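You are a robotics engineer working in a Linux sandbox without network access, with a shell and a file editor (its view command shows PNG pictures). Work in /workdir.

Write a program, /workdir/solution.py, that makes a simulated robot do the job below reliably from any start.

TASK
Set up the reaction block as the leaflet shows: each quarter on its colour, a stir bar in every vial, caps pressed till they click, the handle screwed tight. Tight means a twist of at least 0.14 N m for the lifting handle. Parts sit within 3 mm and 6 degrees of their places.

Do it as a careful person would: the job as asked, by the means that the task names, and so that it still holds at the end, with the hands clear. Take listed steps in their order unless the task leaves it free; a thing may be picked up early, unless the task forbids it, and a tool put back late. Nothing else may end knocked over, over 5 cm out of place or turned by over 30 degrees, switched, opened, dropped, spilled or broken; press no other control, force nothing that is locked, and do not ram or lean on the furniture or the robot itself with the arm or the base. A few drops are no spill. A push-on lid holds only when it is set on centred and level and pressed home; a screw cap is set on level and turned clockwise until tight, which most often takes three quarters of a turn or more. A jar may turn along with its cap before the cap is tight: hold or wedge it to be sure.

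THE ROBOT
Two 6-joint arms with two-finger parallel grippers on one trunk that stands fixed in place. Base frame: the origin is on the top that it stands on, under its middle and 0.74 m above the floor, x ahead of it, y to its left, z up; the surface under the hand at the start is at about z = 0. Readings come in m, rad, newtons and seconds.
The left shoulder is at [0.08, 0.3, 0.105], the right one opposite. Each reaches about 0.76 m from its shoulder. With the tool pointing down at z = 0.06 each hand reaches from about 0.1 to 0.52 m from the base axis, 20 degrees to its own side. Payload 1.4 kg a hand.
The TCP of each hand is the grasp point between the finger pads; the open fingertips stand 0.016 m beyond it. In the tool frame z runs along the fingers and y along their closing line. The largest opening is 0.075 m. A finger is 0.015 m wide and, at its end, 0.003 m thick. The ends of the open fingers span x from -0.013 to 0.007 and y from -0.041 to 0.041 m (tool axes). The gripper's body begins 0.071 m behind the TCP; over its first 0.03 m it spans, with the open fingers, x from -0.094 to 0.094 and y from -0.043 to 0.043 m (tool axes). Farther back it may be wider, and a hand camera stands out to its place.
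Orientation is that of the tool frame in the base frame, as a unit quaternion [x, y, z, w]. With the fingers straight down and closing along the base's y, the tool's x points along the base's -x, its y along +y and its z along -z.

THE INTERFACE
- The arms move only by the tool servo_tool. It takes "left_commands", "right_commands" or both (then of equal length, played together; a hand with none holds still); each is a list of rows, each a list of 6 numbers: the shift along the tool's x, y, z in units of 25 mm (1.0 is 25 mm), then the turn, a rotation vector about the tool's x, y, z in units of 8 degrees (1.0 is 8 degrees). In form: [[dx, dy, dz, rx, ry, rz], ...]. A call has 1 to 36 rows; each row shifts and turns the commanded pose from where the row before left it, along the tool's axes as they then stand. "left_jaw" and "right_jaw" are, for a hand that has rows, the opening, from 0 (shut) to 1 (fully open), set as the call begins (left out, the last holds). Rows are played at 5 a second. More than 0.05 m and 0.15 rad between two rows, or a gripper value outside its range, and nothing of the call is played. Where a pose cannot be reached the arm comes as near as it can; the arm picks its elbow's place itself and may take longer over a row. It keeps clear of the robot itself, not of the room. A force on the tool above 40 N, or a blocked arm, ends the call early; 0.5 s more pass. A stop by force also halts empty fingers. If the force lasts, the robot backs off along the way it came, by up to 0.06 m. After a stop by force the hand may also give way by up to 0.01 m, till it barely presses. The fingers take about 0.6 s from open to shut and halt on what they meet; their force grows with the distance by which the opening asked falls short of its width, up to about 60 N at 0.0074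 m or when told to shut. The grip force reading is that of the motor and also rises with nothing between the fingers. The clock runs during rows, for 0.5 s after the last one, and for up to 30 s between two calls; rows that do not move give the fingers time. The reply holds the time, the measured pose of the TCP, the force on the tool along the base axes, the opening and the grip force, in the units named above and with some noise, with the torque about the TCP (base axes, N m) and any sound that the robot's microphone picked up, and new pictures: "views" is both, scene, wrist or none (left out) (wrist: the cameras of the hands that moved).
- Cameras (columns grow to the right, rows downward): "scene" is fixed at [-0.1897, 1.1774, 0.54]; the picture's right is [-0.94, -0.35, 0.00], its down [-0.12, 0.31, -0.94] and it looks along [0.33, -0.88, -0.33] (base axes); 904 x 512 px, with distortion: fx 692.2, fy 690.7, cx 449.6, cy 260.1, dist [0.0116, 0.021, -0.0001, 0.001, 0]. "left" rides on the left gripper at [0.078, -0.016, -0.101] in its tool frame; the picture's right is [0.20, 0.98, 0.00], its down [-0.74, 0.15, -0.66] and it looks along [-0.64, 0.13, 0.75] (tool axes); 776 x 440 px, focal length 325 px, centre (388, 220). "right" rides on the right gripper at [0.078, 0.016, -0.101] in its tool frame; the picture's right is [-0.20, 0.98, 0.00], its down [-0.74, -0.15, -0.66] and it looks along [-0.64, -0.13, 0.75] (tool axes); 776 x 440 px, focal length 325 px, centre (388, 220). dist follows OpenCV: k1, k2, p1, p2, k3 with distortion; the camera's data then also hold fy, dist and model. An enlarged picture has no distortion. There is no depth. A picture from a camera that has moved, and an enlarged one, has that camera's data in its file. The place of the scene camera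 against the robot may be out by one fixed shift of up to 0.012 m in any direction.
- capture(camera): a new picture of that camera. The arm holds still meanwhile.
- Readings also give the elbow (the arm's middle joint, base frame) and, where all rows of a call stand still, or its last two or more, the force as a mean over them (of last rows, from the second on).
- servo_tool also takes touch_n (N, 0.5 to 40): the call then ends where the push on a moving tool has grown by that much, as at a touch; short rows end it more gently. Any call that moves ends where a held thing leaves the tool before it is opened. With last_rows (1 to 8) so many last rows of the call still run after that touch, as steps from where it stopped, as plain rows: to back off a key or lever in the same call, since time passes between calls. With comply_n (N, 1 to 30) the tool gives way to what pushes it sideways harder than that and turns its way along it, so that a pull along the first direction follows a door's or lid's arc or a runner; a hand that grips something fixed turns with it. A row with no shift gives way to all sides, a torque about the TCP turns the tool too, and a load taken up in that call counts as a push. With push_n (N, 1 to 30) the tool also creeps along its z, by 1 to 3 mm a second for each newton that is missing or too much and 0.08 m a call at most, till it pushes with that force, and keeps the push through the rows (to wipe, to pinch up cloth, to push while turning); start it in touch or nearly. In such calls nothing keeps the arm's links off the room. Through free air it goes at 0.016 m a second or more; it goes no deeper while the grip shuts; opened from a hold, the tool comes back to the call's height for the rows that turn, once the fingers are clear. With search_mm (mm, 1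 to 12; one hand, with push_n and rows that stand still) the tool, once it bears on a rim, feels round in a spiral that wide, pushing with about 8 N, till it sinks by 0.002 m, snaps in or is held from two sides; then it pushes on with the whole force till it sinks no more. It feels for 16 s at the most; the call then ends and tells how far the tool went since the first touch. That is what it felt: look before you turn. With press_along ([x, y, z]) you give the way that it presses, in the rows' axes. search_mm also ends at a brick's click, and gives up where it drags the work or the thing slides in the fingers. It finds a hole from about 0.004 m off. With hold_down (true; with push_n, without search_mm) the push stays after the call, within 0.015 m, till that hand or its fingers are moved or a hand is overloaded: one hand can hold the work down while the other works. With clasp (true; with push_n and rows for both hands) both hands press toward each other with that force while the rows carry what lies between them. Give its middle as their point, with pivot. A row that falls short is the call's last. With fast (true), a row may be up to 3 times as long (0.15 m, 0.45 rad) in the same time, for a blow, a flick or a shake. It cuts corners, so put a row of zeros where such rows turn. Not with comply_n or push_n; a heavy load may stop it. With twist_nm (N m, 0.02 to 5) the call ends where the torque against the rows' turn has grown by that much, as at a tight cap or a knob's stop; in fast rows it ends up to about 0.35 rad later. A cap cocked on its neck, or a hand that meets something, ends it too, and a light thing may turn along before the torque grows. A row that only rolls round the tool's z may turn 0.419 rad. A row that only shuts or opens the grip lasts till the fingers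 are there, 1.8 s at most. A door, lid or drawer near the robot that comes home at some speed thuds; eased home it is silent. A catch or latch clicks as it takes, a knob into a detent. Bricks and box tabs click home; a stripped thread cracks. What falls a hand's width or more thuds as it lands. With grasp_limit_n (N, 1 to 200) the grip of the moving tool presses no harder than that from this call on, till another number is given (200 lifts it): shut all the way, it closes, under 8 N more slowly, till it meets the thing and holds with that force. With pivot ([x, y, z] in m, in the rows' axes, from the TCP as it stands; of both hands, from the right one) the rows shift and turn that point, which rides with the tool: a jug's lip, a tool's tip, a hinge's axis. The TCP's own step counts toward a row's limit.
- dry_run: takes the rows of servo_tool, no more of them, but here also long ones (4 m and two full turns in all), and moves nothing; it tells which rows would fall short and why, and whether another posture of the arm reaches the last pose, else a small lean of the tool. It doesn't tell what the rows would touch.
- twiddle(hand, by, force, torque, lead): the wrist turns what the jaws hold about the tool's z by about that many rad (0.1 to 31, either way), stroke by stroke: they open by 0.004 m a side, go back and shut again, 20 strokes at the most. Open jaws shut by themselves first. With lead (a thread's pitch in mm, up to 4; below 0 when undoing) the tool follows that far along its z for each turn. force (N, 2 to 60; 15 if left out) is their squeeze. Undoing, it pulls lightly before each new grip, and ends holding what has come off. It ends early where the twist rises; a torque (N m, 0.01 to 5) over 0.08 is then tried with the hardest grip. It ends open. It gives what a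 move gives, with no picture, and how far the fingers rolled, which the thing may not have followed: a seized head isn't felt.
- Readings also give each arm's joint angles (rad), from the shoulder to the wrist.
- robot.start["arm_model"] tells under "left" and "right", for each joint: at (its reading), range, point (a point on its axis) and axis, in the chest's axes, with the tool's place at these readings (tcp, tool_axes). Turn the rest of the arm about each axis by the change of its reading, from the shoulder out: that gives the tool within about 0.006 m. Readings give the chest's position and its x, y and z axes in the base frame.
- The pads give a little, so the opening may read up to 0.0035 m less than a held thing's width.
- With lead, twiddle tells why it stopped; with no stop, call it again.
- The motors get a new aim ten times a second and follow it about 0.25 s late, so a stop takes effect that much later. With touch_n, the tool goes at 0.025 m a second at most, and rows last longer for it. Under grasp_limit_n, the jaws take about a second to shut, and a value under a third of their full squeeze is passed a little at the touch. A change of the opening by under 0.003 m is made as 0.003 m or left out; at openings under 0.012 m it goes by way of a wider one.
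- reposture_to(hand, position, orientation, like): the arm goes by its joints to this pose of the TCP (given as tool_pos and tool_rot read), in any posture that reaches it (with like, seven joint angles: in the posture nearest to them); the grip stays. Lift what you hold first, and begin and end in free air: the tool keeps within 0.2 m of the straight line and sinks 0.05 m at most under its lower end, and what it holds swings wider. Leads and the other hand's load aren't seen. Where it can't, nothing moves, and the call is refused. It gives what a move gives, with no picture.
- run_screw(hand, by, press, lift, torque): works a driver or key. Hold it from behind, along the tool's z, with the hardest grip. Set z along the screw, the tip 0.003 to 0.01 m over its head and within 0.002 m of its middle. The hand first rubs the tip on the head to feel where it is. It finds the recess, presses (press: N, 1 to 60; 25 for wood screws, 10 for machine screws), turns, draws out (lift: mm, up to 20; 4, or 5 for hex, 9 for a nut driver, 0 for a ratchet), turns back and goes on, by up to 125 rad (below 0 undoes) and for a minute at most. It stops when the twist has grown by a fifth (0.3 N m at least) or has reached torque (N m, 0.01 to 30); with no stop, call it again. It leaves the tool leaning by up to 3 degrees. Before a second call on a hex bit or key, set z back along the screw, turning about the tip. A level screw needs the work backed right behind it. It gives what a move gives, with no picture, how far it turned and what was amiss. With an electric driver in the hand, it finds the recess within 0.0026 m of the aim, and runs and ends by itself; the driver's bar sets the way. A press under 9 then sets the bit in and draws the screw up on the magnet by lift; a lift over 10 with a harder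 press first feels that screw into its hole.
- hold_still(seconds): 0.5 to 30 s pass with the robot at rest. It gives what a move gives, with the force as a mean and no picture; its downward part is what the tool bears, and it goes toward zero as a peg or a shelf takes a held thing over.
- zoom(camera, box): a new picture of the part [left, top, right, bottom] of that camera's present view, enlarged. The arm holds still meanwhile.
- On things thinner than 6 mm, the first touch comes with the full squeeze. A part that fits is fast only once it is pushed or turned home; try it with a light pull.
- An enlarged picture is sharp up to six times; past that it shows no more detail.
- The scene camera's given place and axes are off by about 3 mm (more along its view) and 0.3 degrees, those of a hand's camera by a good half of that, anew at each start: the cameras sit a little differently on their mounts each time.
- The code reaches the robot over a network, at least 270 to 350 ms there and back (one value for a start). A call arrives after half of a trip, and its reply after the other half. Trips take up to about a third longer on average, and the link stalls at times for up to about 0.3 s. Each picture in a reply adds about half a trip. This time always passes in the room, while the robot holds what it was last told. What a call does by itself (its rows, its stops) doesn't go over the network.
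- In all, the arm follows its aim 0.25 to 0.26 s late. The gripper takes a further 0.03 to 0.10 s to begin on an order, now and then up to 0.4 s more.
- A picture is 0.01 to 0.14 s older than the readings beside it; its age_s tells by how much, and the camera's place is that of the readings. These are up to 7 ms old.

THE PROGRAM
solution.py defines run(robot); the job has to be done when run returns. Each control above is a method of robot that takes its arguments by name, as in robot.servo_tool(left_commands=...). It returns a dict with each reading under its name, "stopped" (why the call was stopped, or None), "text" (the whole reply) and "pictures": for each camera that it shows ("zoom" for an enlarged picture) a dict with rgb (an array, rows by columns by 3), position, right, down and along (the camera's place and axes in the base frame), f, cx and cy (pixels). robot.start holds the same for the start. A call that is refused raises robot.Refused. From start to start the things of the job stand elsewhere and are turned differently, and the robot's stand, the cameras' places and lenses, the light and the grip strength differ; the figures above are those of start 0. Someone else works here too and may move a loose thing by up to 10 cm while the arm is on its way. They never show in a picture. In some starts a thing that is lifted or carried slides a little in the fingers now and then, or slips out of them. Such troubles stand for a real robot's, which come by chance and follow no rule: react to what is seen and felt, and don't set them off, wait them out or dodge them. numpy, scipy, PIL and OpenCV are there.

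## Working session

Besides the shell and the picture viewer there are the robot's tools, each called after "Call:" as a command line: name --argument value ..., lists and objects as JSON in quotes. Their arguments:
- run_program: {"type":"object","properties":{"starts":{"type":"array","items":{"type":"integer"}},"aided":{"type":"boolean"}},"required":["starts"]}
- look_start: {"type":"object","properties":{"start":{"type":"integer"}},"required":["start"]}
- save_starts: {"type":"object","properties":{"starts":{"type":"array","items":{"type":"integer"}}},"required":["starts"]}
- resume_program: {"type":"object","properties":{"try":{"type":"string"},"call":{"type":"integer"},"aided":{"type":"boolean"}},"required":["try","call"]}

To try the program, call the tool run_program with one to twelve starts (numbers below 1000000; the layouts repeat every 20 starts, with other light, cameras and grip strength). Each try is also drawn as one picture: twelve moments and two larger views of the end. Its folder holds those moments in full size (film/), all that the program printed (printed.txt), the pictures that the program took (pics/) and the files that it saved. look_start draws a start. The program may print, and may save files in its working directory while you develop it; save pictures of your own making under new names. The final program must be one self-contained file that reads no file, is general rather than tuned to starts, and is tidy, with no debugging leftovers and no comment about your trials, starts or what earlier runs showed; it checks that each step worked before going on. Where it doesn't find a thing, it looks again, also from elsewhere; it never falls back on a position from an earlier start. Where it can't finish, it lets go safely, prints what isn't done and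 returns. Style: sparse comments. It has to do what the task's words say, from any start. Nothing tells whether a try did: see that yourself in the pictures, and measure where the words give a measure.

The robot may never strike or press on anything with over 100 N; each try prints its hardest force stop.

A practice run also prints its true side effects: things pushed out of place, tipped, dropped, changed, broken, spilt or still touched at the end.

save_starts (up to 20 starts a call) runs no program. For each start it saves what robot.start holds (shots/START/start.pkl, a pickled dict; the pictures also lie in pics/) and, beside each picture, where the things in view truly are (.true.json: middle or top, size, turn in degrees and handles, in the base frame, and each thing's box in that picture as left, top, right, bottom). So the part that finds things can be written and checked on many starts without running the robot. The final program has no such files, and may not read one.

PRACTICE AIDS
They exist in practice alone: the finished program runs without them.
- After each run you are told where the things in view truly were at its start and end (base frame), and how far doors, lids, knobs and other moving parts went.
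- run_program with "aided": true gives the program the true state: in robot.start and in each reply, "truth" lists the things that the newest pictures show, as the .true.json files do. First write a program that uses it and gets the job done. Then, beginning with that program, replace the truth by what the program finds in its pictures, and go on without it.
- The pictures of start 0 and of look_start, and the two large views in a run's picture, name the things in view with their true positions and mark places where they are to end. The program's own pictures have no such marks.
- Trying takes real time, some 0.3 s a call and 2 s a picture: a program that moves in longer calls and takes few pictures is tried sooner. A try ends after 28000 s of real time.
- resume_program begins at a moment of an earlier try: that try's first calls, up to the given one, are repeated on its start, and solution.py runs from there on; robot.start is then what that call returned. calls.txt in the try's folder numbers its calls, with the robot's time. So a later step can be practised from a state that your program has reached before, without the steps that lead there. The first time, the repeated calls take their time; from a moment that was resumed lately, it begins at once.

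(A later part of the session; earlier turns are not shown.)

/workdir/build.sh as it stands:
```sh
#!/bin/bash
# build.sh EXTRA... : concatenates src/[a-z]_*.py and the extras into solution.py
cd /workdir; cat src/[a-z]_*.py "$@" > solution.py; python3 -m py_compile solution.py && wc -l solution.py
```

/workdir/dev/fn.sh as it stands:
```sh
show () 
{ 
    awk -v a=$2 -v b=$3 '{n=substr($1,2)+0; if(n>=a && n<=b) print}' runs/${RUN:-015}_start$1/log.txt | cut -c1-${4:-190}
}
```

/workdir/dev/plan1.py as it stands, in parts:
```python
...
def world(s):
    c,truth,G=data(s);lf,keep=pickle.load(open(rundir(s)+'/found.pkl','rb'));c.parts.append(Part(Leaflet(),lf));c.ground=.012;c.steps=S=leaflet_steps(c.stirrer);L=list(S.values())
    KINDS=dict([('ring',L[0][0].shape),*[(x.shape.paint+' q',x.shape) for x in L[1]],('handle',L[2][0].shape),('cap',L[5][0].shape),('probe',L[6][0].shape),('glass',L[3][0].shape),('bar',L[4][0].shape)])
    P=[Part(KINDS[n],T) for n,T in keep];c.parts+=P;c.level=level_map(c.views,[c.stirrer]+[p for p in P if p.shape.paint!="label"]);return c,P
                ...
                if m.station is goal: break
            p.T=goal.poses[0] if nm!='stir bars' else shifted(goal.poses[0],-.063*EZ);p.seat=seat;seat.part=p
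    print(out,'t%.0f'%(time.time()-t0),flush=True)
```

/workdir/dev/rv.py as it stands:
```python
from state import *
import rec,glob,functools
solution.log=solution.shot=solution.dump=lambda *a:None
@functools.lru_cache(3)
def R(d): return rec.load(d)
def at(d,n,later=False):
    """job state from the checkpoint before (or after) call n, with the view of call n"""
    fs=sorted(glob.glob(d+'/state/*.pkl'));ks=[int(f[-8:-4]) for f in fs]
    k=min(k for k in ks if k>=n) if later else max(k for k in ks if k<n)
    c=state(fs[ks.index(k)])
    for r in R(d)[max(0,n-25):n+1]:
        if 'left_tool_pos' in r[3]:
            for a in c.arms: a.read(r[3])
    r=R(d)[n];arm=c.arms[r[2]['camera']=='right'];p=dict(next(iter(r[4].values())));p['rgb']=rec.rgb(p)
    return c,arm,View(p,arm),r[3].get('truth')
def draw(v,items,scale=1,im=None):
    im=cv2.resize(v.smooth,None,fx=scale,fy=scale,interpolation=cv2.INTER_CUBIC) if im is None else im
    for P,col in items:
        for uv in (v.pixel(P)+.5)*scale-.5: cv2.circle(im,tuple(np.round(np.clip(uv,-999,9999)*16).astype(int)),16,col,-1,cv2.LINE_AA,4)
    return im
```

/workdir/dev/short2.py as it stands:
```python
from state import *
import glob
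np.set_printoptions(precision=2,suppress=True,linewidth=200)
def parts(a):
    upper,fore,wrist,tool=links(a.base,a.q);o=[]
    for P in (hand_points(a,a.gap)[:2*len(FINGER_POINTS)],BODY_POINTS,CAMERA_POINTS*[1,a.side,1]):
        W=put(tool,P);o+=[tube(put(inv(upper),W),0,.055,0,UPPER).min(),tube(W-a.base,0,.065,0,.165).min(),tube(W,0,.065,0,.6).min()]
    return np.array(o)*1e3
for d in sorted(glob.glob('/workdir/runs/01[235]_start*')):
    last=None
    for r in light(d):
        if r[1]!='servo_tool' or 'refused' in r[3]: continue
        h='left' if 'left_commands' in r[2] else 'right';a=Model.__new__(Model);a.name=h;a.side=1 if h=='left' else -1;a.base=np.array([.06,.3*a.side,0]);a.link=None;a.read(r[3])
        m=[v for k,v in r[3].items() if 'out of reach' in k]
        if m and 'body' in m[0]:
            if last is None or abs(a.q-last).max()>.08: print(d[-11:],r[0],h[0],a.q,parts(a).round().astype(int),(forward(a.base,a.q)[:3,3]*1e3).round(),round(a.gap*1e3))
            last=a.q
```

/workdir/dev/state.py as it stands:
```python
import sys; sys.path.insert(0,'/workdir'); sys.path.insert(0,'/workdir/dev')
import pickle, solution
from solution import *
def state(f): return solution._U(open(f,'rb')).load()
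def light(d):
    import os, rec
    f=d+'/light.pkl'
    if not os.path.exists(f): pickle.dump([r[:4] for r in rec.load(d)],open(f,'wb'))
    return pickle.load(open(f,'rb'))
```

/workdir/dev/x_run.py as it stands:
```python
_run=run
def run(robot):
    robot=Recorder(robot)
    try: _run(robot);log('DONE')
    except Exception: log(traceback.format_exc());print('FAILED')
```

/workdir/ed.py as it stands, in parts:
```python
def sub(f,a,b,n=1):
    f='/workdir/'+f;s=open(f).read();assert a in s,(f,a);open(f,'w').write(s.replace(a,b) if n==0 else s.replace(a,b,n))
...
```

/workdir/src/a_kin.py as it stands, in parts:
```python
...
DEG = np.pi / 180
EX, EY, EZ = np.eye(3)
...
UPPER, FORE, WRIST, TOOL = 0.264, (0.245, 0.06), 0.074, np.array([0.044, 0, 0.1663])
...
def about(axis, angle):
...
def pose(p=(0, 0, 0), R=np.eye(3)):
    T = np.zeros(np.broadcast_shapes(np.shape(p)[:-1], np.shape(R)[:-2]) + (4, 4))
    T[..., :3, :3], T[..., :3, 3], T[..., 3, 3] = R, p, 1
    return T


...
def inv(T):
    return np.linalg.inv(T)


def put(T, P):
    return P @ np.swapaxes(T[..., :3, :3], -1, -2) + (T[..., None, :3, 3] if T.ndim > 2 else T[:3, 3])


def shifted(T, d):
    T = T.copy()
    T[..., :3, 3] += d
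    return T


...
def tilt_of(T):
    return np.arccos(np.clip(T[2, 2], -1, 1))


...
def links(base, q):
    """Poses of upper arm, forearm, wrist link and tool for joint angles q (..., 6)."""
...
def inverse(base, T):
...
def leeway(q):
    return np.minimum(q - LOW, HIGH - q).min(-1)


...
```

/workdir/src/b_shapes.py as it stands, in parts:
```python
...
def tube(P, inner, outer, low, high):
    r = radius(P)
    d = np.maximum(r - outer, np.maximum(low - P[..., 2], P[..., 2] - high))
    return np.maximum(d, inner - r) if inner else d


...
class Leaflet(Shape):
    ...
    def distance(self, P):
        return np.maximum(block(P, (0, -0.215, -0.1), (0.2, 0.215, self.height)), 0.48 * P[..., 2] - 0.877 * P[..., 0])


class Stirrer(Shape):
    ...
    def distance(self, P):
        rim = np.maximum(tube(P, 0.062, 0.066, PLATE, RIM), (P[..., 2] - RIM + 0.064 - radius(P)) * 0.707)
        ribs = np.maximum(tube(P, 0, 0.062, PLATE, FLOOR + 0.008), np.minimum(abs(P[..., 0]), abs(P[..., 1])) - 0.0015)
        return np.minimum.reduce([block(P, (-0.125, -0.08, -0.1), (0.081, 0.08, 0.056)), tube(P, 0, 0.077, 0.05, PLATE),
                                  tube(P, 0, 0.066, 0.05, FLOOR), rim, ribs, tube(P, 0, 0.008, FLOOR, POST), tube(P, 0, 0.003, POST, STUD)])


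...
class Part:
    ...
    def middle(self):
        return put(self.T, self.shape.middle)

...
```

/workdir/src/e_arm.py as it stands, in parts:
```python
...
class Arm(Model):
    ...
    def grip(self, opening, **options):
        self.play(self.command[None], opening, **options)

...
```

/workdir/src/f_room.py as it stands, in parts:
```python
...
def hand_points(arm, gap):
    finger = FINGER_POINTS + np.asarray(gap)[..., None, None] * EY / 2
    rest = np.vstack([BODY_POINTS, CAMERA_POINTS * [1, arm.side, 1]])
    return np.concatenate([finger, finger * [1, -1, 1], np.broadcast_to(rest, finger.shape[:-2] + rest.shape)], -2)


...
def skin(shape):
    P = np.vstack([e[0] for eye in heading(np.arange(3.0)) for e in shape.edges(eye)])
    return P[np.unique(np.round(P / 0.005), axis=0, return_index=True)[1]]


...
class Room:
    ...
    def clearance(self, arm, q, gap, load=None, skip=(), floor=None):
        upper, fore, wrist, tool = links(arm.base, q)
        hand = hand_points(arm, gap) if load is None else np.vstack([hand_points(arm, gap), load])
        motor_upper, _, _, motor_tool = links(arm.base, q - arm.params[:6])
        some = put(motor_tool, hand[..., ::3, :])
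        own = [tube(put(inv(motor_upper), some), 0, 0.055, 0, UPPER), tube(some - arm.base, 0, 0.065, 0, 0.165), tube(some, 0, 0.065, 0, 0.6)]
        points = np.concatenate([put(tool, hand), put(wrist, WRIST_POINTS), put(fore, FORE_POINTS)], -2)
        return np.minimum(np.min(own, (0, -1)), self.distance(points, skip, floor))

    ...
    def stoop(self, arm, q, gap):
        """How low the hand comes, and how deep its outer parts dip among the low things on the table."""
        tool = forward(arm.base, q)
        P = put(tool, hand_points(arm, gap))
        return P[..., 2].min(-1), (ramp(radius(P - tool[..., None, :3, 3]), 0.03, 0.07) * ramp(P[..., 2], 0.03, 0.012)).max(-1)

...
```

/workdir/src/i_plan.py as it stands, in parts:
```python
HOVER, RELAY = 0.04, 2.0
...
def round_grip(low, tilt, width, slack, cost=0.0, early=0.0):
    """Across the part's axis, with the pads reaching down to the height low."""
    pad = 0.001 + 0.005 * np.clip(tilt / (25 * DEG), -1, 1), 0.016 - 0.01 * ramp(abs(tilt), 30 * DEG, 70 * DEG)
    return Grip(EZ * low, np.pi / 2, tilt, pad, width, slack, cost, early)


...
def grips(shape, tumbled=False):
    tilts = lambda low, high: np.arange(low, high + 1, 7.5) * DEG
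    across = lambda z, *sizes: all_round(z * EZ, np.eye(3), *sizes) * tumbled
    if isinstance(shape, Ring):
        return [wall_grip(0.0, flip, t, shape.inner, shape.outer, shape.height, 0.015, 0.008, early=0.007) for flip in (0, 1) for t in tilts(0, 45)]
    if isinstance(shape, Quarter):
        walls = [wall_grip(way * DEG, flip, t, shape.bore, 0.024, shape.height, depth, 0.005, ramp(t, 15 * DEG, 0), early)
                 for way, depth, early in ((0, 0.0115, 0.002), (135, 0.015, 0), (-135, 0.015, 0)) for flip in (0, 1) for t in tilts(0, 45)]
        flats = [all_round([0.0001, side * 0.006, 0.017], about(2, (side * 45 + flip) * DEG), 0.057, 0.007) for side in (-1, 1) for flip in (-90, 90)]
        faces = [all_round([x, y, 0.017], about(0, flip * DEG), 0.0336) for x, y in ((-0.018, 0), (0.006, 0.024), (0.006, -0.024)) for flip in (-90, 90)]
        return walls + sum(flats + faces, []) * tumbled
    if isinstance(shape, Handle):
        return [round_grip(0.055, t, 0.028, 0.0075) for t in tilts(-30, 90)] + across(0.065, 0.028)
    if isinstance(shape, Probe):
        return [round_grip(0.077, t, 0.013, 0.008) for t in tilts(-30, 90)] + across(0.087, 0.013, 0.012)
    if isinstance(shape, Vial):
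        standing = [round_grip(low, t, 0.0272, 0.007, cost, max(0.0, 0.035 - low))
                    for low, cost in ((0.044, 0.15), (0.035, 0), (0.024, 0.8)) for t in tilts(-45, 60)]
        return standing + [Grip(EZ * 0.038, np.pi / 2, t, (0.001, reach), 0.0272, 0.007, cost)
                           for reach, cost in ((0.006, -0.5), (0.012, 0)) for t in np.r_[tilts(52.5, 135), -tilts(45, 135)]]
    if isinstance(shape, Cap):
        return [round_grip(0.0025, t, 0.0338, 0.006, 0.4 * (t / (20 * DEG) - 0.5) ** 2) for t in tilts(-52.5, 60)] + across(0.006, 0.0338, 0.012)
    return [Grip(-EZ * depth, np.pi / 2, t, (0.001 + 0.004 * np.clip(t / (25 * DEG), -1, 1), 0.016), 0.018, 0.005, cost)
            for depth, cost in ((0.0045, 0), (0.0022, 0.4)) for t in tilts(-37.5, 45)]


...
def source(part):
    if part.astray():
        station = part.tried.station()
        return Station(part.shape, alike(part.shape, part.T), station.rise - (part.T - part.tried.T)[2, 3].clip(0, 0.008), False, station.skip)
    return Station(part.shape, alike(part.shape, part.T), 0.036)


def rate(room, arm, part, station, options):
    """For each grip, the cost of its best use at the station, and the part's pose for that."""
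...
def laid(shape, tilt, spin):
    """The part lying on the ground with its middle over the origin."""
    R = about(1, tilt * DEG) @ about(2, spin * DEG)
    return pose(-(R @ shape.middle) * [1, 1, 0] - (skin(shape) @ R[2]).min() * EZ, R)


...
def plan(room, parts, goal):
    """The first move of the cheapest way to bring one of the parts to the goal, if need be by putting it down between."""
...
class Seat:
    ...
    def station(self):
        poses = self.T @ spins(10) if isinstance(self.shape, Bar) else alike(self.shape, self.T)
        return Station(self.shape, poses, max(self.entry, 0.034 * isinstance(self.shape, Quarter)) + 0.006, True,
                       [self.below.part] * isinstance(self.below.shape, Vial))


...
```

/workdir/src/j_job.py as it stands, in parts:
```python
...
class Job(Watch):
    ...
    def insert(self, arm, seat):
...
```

```bash
cd /workdir/dev; cat cap1.py | head -40; tail -2 /tmp/a.txt; source fn.sh; cd ..; show 0 548 582 170 | grep -vE "align|line up|press"; cd dev; python3 short2.py | cut -c1-170 | tail -32
```

```text
from rv import *
np.set_printoptions(precision=1,suppress=True,linewidth=200)
import glob
c=state(sorted(glob.glob('/workdir/runs/013_start0/state/*.pkl'))[-2])
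for p in c.parts: p.tried=None
for a in c.arms: a.failed=[]
cap=[p for p in c.parts if isinstance(p.shape,Cap) and not p.seat][0];print(cap.T*[1,1,1,1e3]*1.0, cap.T[:3,2]*100)
a=c.arms[1]
st=source(cap);print(st.floor)
for t in (-30,-37.5,-45,-52.5,-60):
    g=round_grip(0.0025,t*DEG,0.0338,0.006)
    T=st.poses@g.T;q=inverse(a.base,T);ok=a.leeway(q)>0
    print(t,ok.sum())
    up,fo,wr,tool=links(a.base,q[ok]);hand=put(tool,hand_points(a,g.opening))
    print('  roll',np.degrees(q[ok,5]))
    print('  low',(c.lowest(a,q[ok],g.opening)-st.floor)*1e3)
    print('  upper',tube(put(inv(up),hand),0,.055,0,UPPER).min(1)*1e3)
    print('  base',tube(hand-a.base,0,.065,0,.165).min(1)*1e3)
    print('  room',c.distance(hand,[cap]+c.fixtures[2:4],-.012)*1e3)
 6 |ri l1.8 |qu l0.9 l1.9 l4.2l l1.8 |ha l0.7 |vi l2.4 r1.6 r1.4 r0.9 |ba l1.6 l1.2 r2.1 r1.0 |ca l2.8 l1.9 r3.1 r1.1 |pr l0.9 t58
 7 |ri l1.8 |qu l1.5 l1.9 l2.0 l1.8 |ha l0.6 |vi l1.8 l1.2 r1.5 r0.9 |ba l1.8 l1.2 r1.7 r1.2 |ca l3.5 r3.2l r2.6 r1.5 |pr l0.8 t61
[550 1239 cpu114] HEARD snap
[553 1244 cpu116] PLAN Cap orange 6.4124 right [ 142.285 -248.35     9.569] tilt 45.0  [226.017  -5.394 130.377]
[555 1250 cpu116] inspect Cap 0.9178 48 [-1.182  1.818  1.826 13.741 13.85   0.076] TR [-6.2  1.6 -0.4] tilt 17/16
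[557 1252 cpu116] inspect Cap 0.9116 46 [-0.032  0.319  0.017  0.48  -0.098  0.002] TR [-6.2  1.3 -0.4] tilt 17/16
[561 1259 cpu116] at grasp [ 0.613 -0.797  1.382] [ 0.613 -0.797  1.382] [ 0.4  -1.5   3.1  -0.04  0.03  0.02]
[562 1261 cpu116] gap 0.0323 0.0338
[565 1270 cpu119] held 0.8824 31 [-1.041 -0.912  1.461 -0.114 -3.382 -0.337] TR [ 72.8  41.6 -38.9] tilt 0/0
[569 1276 cpu119] held 0.9077 30 [-0.248  0.565  1.078 -0.038 -6.39  -0.003] TR [ 1.4 -1.7  4. ] tilt 0/0
[572 1279 cpu120] held 0.8485 30 [ 0.03   0.027 -0.029 -0.321  0.409 -0.119] TR [ 0.9 -0.9  3.1] tilt 1/0
[573 1279 cpu120] held 0.8341 30 [-0.01  -0.035  0.013 -0.114 -0.02  -0.443] TR [ 0.7 -1.1  3.3] tilt 1/0
[576 1285 cpu120] sink 0.0 [1.207 1.42  3.021] [ 1.9   0.4   2.8  -0.12  0.04 -0.04]
[578 1289 cpu120] sink 0.0 [1.126 1.009 2.797] [5.2  1.3  2.3  0.01 0.1  0.06]
[578 1289 cpu120] lowered 0.0028
/013_start0 634 r [ 0.3  -0.58  2.43  1.26  0.04  0.54] [  3  -1 179   4   0 183  21   6 138] [ 143. -243.   76.] 46
/013_start0 645 r [ 0.21 -0.54  2.35  1.37  0.07  0.52] [ -1  -4 188  13   1 191  26  22 141] [ 140. -249.   96.] 46
/013_start2 505 r [ 1.01 -0.46  2.17  0.44 -0.08 -0.02] [223 202 120 180 135 112 124 115 122] [247. -28. 198.] 26
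/013_start4 556 r [ 0.1  -0.7   2.6   0.63 -0.08  0.17] [ 76  90 262  58  55 249  26  -1 207] [ 264. -285.   64.] 29
/013_start4 594 r [-0.25 -0.53  2.51  0.66  0.12 -0.05] [ 84 108 311  82  69 302  13   9 254] [ 271. -335.   60.] 28
/013_start9 115 l [-0.31 -0.41  2.37  0.95 -0.07  0.2 ] [ 70  85 226  75  79 222  -6  -6 229] [228. 243.  67.] 25
/013_start9 652 l [-1.37 -0.38  2.39  0.91  0.01  0.01] [ 75  93   9  78  86  16  -2  -3 114] [ 99. 124.  57.] 46
015_start10 318 r [ 1.07 -0.77  2.7   0.9  -0.59  1.11] [ 42  16 142  29  11 133  54  39  99] [ 179. -207.   34.] 41
015_start11 471 r [ 0.7  -0.9   2.74  0.55 -0.45  0.51] [ 78  70 192  55  29 171  63  23 145] [ 245. -214.   66.] 29
/015_start2 406 r [ 0.46 -0.9   2.75  0.56 -0.3   0.32] [ 85  71 218  50  29 198  48  -2 176] [ 249. -246.   56.] 28
/015_start2 557 r [-0.15 -0.54  2.47  0.72  0.01 -0.01] [ 86 106 297  83  78 294   6   6 246] [ 267. -330.   69.] 46
/015_start5 486 r [ 0.25 -0.78  2.61  0.63 -0.12  0.21] [ 75  85 239  56  47 228  28   0 192] [ 260. -259.   73.] 28
/015_start7 566 r [-0.26 -0.61  2.55  0.74  0.28 -0.56] [ 55  69 286  47  61 290  17   1 296] [ 251. -327.   56.] 46
/015_start9 119 l [-0.31 -0.41  2.37  0.95 -0.07  0.2 ] [ 70  85 226  75  79 221  -5  -6 229] [228. 243.  66.] 25
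/015_start9 446 r [ 0.51 -0.87  2.74  0.54 -0.37  0.37] [ 84  73 217  55  33 192  56   7 170] [ 254. -243.   59.] 28
```

```bash
cd /workdir/dev; cat > cap1.py <<'E'
from plan1 import *
np.set_printoptions(precision=1,suppress=True,linewidth=200)
c,P=world(0)
cap=min([p for p in P if isinstance(p.shape,Cap)],key=lambda p:p.T[0,3]);print(cap.middle*1e3,np.degrees(tilt_of(cap.T)),cap.T[:3,2]*100)
c.parts=[p for p in c.parts if p is cap or p not in P]
for a in c.arms:
  print(a.name,np.degrees(a.params[:6]))
  st=source(cap)
  for t in (-15,-22.5,-30,-37.5,-45,-52.5,30,45,60):
    g=round_grip(0.0025,t*DEG,0.0338,0.006)
    T=st.poses@g.T;q=np.array([inverse(a.base,shifted(T,d)) for d in (0,st.poses[:,:3,:3]@g.back*HOVER,EZ*.036)]);ok=a.leeway(q).min(0)>0
    if not ok.any(): continue
    q=q[:,ok];print(t,ok.sum(),'roll',np.degrees(q[0,:,5]).round())
    up,fo,wr,tool=links(a.base,q-a.params[:6]);hand=put(tool,hand_points(a,g.opening))
    print('  low',((c.stoop(a,q[0],g.opening)[0]-st.floor)*1e3).round())
    print('  upper',(tube(put(inv(up),hand),0,.055,0,UPPER).min((0,2))*1e3).round())
    print('  base',(tube(hand-a.base,0,.065,0,.165).min((0,2))*1e3).round())
    print('  all',(c.clearance(a,q,g.opening,skip=[cap],floor=-.012).min(0)*1e3).round())
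E
python3 cap1.py; cat /tmp/a.txt /tmp/b.txt | grep -E "^( 8| 9|17|18|19)"
```

```text
[ 142.8 -247.1    9.3] 17.543882886542207 [-30.1  -0.5  95.3]
left [-0.5 -0.2 -0.2 -2.6  0.2  0.5]
-22.5 1 roll [-115.]
  low [2.]
  upper [142.]
  base [368.]
  all [-29.]
-30 2 roll [-113.  106.]
  low [  2. -13.]
  upper [154. 149.]
  base [366. 381.]
  all [-17. -31.]
-37.5 3 roll [-100. -111.  107.]
  low [  1.   0. -29.]
  upper [145. 173. 144.]
  base [388. 365. 379.]
  all [ -4.  -0. -30.]
-45 3 roll [ -99. -110.  110.]
  low [ -0.  -1. -44.]
  upper [142. 187. 155.]
  base [389. 363. 378.]
  all [ 10.   9. -34.]
-52.5 3 roll [ -97. -109.  115.]
  low [ -2.  -6. -58.]
  upper [144. 197. 158.]
  base [392. 362. 377.]
  all [  9.   5. -47.]
30 9 roll [ 40.  30.  21.  12.   3.  -7. -17. -28. -39.]
  low [ 0. -1. -1. -1. -1. -1. -0.  0.  1.]
  upper [156. 151. 160. 167. 167. 164. 157. 156. 148.]
  base [331. 318. 311. 312. 314. 321. 334. 352. 374.]
  all [-28. -32. -37. -47. -38. -12. -16. -25. -31.]
45 13 roll [ 61.  51.  41.  32.  24.  16.   8.  -1.  -9. -19. -31. -44. -61.]
  low [ -1.  -2.  -3.  -4.  -4.  -4.  -4.  -7. -13. -18. -21. -24. -26.]
  upper [150. 182. 205. 219. 227. 230. 230. 228. 223. 215. 202. 177. 154.]
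  base [370. 343. 320. 303. 294. 292. 295. 302. 316. 336. 361. 387. 398.]
  all [  0.   4.  -1.  -5. -10. -19. -27. -21. -32. -38. -36. -37. -36.]
60 14 roll [ 74.  62.  50.  41.  32.  25.  18.  12.   6.   0.  -6. -14. -26. -47.]
  low [ -3.  -4.  -4.  -8. -15. -22. -29. -35. -41. -47. -51. -55. -57. -59.]
  upper [147. 187. 217. 230. 234. 235. 234. 231. 229. 229. 232. 231. 223. 185.]
  base [396. 367. 342. 320. 302. 291. 286. 286. 293. 305. 324. 349. 375. 393.]
  all [  8.   7.   6.   2.  -4. -11. -18. -24. -30. -36. -41. -44. -47. -48.]
right [ 0.   0.4 -0.5 -1.8 -0.  -0.7]
-15 26 roll [ 24.  20.  17.  13.  10.   6.   2.  -2.  -5.  -9. -13. -17. -21. -25. -29. -33. -36. -39.  43.  43.  41.  39.  36.  34.  30.  27.]
  low [ 7.  6.  4.  3.  2.  1.  0. -1. -1. -1. -1. -1. -1. -0.  1.  2.  3.  4. -1. -1. -0.  1.  2.  3.  4.  5.]
  upper [ -8. -14. -22. -33. -45. -50. -50. -53. -52. -54. -49. -43. -35. -30. -26. -30. -30. -36. -39. -36. -30. -25. -21. -17. -10.  -3.]
  base [-14. -23. -32. -44. -53. -52. -53. -55. -53. -49. -41. -36. -32. -37. -43. -49. -51. -56. -59. -54. -49. -46. -39. -30. -21. -13.]
  all [-14. -23. -32. -44. -53. -52. -53. -55. -53. -49. -43. -36. -30. -31. -37. -43. -51. -56. -55. -54. -47. -37. -27. -20. -14.  -8.]
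-22.5 28 roll [ 20.  18.  15.  12.   9.   6.   3.   0.  -3.  -6.  -9. -13. -16. -19. -23. -25. -28. -30.  23.  29.  31.  32.  32.  31.  29.  27.  25.  23.]
  low [ 7.  6.  5.  3.  2.  1.  0. -1. -1. -1. -1. -1. -0.  0.  1.  2.  2.  3. -1. -1. -1. -1. -0.  1.  2.  3.  4.  6.]
  upper [ -8. -14. -22. -32. -40. -45. -46. -47. -53. -52. -49. -45. -43. -37. -33. -31. -29. -28. -36. -39. -34. -28. -24. -20. -16. -10.  -2.  -2.]
  base [-13. -22. -31. -40. -40. -42. -43. -42. -45. -43. -41. -36. -32. -33. -38. -44. -51. -56. -62. -60. -58. -52. -46. -36. -27. -19. -10.  -8.]
  all [-13. -22. -31. -40. -40. -45. -46. -47. -53. -52. -47. -40. -34. -30. -32. -41. -46. -55. -57. -60. -58. -46. -35. -25. -19. -13.  -7.  -7.]
-30 28 roll [ 17.  15.  13.  11.   9.   7.   4.   2.  -1.  -3.  -6.  -9. -12. -14. -17. -19. -22.   9.  16.  20.  23.  24.  24.  24.  23.  22.  21.  19.]
  low [  7.   6.   4.   3.   2.   1.   0.  -1.  -1.  -1.  -1.  -1.  -5.  -9. -11. -13. -13.  -2.  -1.  -1.  -1.  -1.  -0.   1.   2.   3.   4.   6.]
  upper [ -7. -15. -23. -27. -32. -37. -38. -41. -47. -48. -49. -45. -44. -43. -40. -38. -38. -38. -29. -33. -27. -22. -19. -17. -11.  -3.  -3.  -1.]
  base [-13. -19. -25. -30. -30. -30. -31. -34. -33. -35. -37. -36. -34. -30. -35. -41. -47. -61. -63. -60. -56. -46. -36. -28. -20. -11.  -3.  -7.]
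  all [-13. -19. -25. -30. -32. -36. -37. -41. -47. -48. -46. -45. -39. -35. -32. -37. -47. -61. -63. -57. -46. -38. -27. -19. -13.  -8.  -2.  -6.]
-37.5 30 roll [ 15.  14.  12.  11.   9.   7.   5.   3.   1.  -1.  -3.  -5.  -8. -10. -12. -14. -16.  -6.   0.   6.  11.  14.  17.  18.  19.  19.  19.  18.  17.  16.]
  low [  5.   4.   3.   1.   0.  -1.  -2.  -2.  -3.  -6. -11. -17. -21. -25. -27. -29. -29. -25. -22. -18. -13.  -7.  -3.  -2.  -2.  -1.  -0.   1.   2.   4.]
  upper [ -7. -13. -19. -24. -28. -31. -32. -36. -39. -45. -45. -45. -44. -44. -45. -44. -43. -36. -39. -38. -31. -25. -17. -15. -14. -14.  -4.  -4.   2.  -1.]
  base [ -8. -11. -14. -16. -18. -18. -18. -21. -26. -29. -28. -27. -29. -30. -32. -39. -46. -60. -64. -62. -64. -59. -48. -39. -30. -22. -12.  -4.  -2.  -5.]
  all [ -8. -13. -19. -24. -28. -31. -32. -36. -39. -45. -45. -41. -43. -39. -36. -34. -44. -56. -58. -62. -58. -50. -42. -31. -20. -14.  -9.  -4.  -2.  -5.]
-45 30 roll [ 13.  12.  11.  10.   9.   8.   6.   5.   3.   2.  -0.  -2.  -4.  -6.  -8. -10. -12.  -6.  -1.   3.   7.  10.  12.  13.  14.  15.  15.  15.  14.  14.]
  low [  3.   2.   1.  -0.  -1.  -2.  -3.  -9. -15. -21. -27. -32. -36. -40. -42. -44. -44. -40. -37. -33. -28. -22. -16. -10.  -3.  -2.  -2.  -1.   1.   2.]
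  upper [ -5.  -9. -12. -16. -19. -21. -23. -27. -31. -38. -44. -43. -43. -45. -45. -47. -48. -35. -38. -41. -35. -29. -22. -17. -12.  -7.  -3.   0.   0.  -2.]
  base [  0.   0.  -0.  -0.  -1.  -1.  -1.  -3.  -8. -13. -18. -23. -27. -27. -27. -37. -45. -60. -64. -58. -63. -50. -43. -34. -25. -15.  -6.  -1.  -0.   1.]
  all [ -5.  -9. -12. -16. -19. -21. -23. -27. -31. -38. -44. -43. -38. -42. -41. -38. -42. -60. -56. -56. -54. -48. -36. -23. -15. -11.  -5.  -1.  -0.  -2.]
-52.5 31 roll [11. 11. 10. 10.  9.  8.  7.  6.  5.  4.  3.  1. -0. -2. -4. -6. -7. -9. -6. -3.  0.  3.  5.  7.  9. 10. 11. 11. 11. 11. 11.]
  low [  2.   1.  -0.  -2.  -6. -12. -18. -24. -30. -36. -42. -47. -51. -54. -56. -57. -58. -57. -54. -51. -47. -43. -37. -31. -25. -19. -13.  -7.  -2.  -1.   1.]
  upper [ -2.  -5.  -7. -10. -13. -16. -18. -21. -26. -31. -39. -44. -45. -46. -49. -46. -48. -37. -40. -42. -44. -38. -33. -28. -22. -15.  -8.  -4.  -1.   0.  -1.]
  base [  4.   7.  12.  16.  15.  11.   7.   4.   2.   1.  -2.  -8. -14. -20. -25. -34. -42. -61. -59. -58. -61. -56. -48. -38. -29. -19.  -9.  -2.  -0.  -0.   1.]
  all [ -2.  -5.  -7. -10. -13. -16. -18. -24. -36. -31. -39. -44. -43. -43. -48. -53. -58. -61. -59. -58. -53. -54. -43. -30. -19. -13.  -8.  -2.  -0.  -0.  -1.]
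```

```bash
cd /workdir; python3 - <<'E'
import sys; sys.path.insert(0,'/workdir')
from ed import *
J='src/j_job.py';P='src/i_plan.py';B='src/b_shapes.py';F='src/f_room.py';H='src/h_cell.py'
sub(F,"        own = [tube(put(inv(motor_upper), some), 0, 0.055, 0, UPPER), tube(some - arm.base, 0, 0.065, 0, 0.165), tube(some, 0, 0.065, 0, 0.6)]\n",
"        own = np.min([tube(put(inv(motor_upper), some), 0, 0.055, 0, UPPER), tube(some - arm.base, 0, 0.065, 0, 0.165), tube(some, 0, 0.065, 0, 0.6)], (0, -1))\n")
sub(F,"np.minimum(np.min(own, (0, -1)), self.distance","np.minimum(np.maximum(own, 0.5 * own + 0.0025), self.distance")
sub(P,"        return [round_grip(0.0025, t, 0.0338, 0.006, 0.4 * (t / (20 * DEG) - 0.5) ** 2) for t in tilts(-52.5, 60)] + across(0.006, 0.0338, 0.012)",
"        return [round_grip(low, t, 0.0338, 0.006, cost + 0.4 * (t / (20 * DEG) - 0.5) ** 2)\n                for low, cost in ((0.0025, 0), (0.005, 1.0)) for t in tilts(-52.5, 60)] + across(0.006, 0.0338, 0.012)")
E
./build.sh src/dbg.py dev/x_run.py; cd dev; cat > tumble1.py <<'E'
from plan1 import *
rng=np.random.default_rng(int(sys.argv[1]))
for s in map(int,sys.argv[3:]):
    c,P=world(s);name=sys.argv[2];key=[k for k in c.steps if name in k][0]
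    for k,seats in c.steps.items():
        if k==key: break
        for seat in seats:
            p=next(p for p in P if p.shape is seat.shape and not p.seat);p.T=seat.T if k!='stir bars' else shifted(seat.T,-.063*EZ);p.seat=seat;seat.part=p
    for seat in c.steps[key]:
        p=next(p for p in P if p.shape is seat.shape and not p.seat);goal=seat.station();T0=p.T
        for lie in [l for l in p.shape.lies if l[0]>45 and l[1]>=0]:
            for _ in range(99):
                p.T=pose(T0[:3,3]*[1,1,0]+np.r_[rng.uniform(-.08,.08,2),.003],about(2,rng.uniform(0,7)))@laid(p.shape,*lie)
                if c.distance(put(p.T,skin(p.shape))[None],[p],-1)[0]>.003: break
            out='%d %s %s %s: '%(s,p.shape.paint,lie,(p.middle[:2]*1e3).round());t0=time.time()
            for k in range(6):
                _,m=plan(c,[p],goal)
                if not np.isfinite(m.cost): out+='INF';break
                G=m.source@m.grip.T;D=rate(c,m.arm,p,m.station,[m.grip])[1][0]
                out+='%s%.1f w%.0f t%.0f>%.0f part%.0f | '%(m.arm.name[0],m.cost,m.grip.width*1e3,180-np.degrees(tilt_of(G)),180-np.degrees(tilt_of(D@m.grip.T)),np.degrees(tilt_of(D)))
                if m.station.final: break
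                p.T=m.station.after.poses[0]
            print(out,'t%.0f'%(time.time()-t0),flush=True)
        p.T=seat.T;p.seat=seat;seat.part=p
E
(timeout 570 python3 plan1.py 0 > /tmp/a.txt; timeout 400 python3 tumble1.py 1 quart 4 >> /tmp/a.txt 2>&1 ) & timeout 560 python3 tumble1.py 2 quart 1 > /tmp/b.txt 2>&1; wait; cat /tmp/a.txt /tmp/b.txt
```

```text
2430 solution.py
 0 |ri l1.8 |qu l1.1 l2.6 l1.8 l4.2l |ha l0.5 |vi l1.7 r1.4 r0.9 r1.1 |ba l1.6 r1.5 r1.8 r2.7 |ca l1.0 r2.2 r2.4 r7.3r |pr r0.7 t101
 9 |ri l1.8 |qu l0.9 l1.8 l1.9 l3.5 |ha l0.5 |vi l2.7 l1.6 r1.7 r7.2l |ba l1.7 l1.2 r2.7 r1.1 |ca l2.9 r3.7 r3.1l r1.5 |pr l0.8 t89
4 yellow (90, 135) [246. 510.]: l4.8 w34 t0>58 part32 | l1.1 w15 t15>14 part1 |  t11
4 yellow (180, 0) [316. 408.]: l9.0 w57 t30>38 part112 | l4.8 w34 t0>58 part32 | l1.1 w15 t15>14 part1 |  t22
4 yellow (90, 0) [297. 423.]: l5.0 w34 t0>58 part32 | l1.3 w15 t15>14 part1 |  t10
4 green (90, 135) [162. 217.]: l5.7 w57 t15>43 part32 | l1.1 w14 t22>22 part1 |  t10
4 green (180, 0) [210. 222.]: l10.1 w57 t30>38 part112 | l4.8 w34 t0>58 part32 | l1.2 w14 t22>22 part1 |  t19
4 green (90, 0) [190. 138.]: l6.4 w34 t0>58 part32 | l2.7 w13 t15>16 part1 |  t9
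4 blue (90, 135) [229. 330.]: l5.6 w34 t0>58 part32 | l1.9 w13 t15>14 part1 |  t10
4 blue (180, 0) [338. 368.]: l9.1 w57 t30>38 part112 | l4.9 w34 t0>58 part32 | l1.2 w15 t15>15 part1 |  t19
4 blue (90, 0) [228. 278.]: l5.0 w34 t0>58 part32 | l1.3 w15 t15>15 part1 |  t10
4 red (90, 135) [463. 153.]: l7.6 w34 t15>59 part32 | l4.1 w13 t15>15 part0 | r1.9 w13 t22>22 part1 |  t12
4 red (180, 0) [476. 177.]: l12.1 w57 t45>23 part112 | l6.9 w57 t45>13 part32 | r1.9 w13 t22>22 part1 |  t21
4 red (90, 0) [462. 217.]: l8.2 w34 t15>59 part32 | l4.6 w15 t38>38 part0 | r2.0 w13 t22>22 part1 |  t12
1 yellow (90, 135) [235. 490.]: l4.1 w16 t45>45 part1 |  t5
1 yellow (180, 0) [208. 539.]: l9.0 w57 t30>38 part112 | l4.8 w34 t15>59 part32 | l1.1 w15 t15>14 part1 |  t42
1 yellow (90, 0) [223. 451.]: l5.9 w34 t30>63 part32 | l1.0 w15 t15>14 part1 |  t19
1 green (90, 135) [263. 264.]: l5.3 w57 t15>43 part32 | l1.1 w14 t22>22 part1 |  t14
1 green (180, 0) [227. 281.]: l10.7 w57 t15>53 part112 | l4.7 w34 t15>59 part32 | l1.1 w14 t22>22 part1 |  t24
1 green (90, 0) [209. 322.]: l7.2 w34 t0>58 part32 | l3.3 w15 t0>1 part1 |  t13
1 blue (90, 135) [288. 303.]: l5.7 w34 t30>63 part32 | l1.9 w13 t15>14 part1 |  t12
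1 blue (180, 0) [209. 427.]: l9.0 w57 t30>38 part112 | l4.8 w34 t15>59 part32 | l1.1 w15 t15>15 part1 |  t21
1 blue (90, 0) [313. 389.]: l5.6 w34 t15>59 part32 | l1.8 w15 t15>15 part1 |  t10
1 red (90, 135) [479. 312.]: l7.6 w34 t0>58 part32 | r2.4 w13 t30>29 part1 |  t10
1 red (180, 0) [466. 360.]: l11.5 w57 t30>38 part112 | r7.1 w34 t15>59 part32 | r2.3 w13 t30>29 part1 |  t19
1 red (90, 0) [450. 301.]: l8.0 w34 t15>59 part32 | l4.4 w15 t15>15 part0 | r2.3 w13 t30>29 part1 |  t11
```

```bash
cd /workdir; pkill -f plan1.py; ./build.sh src/dbg.py dev/x_run.py; mkdir -p old/src_016; cp src/*.py old/src_016/; df -h /workdir | tail -1; du -sh runs
```

```text
2430 solution.py
/dev/vda        252G  7.3G   74G   9% /
5.6G	runs
```

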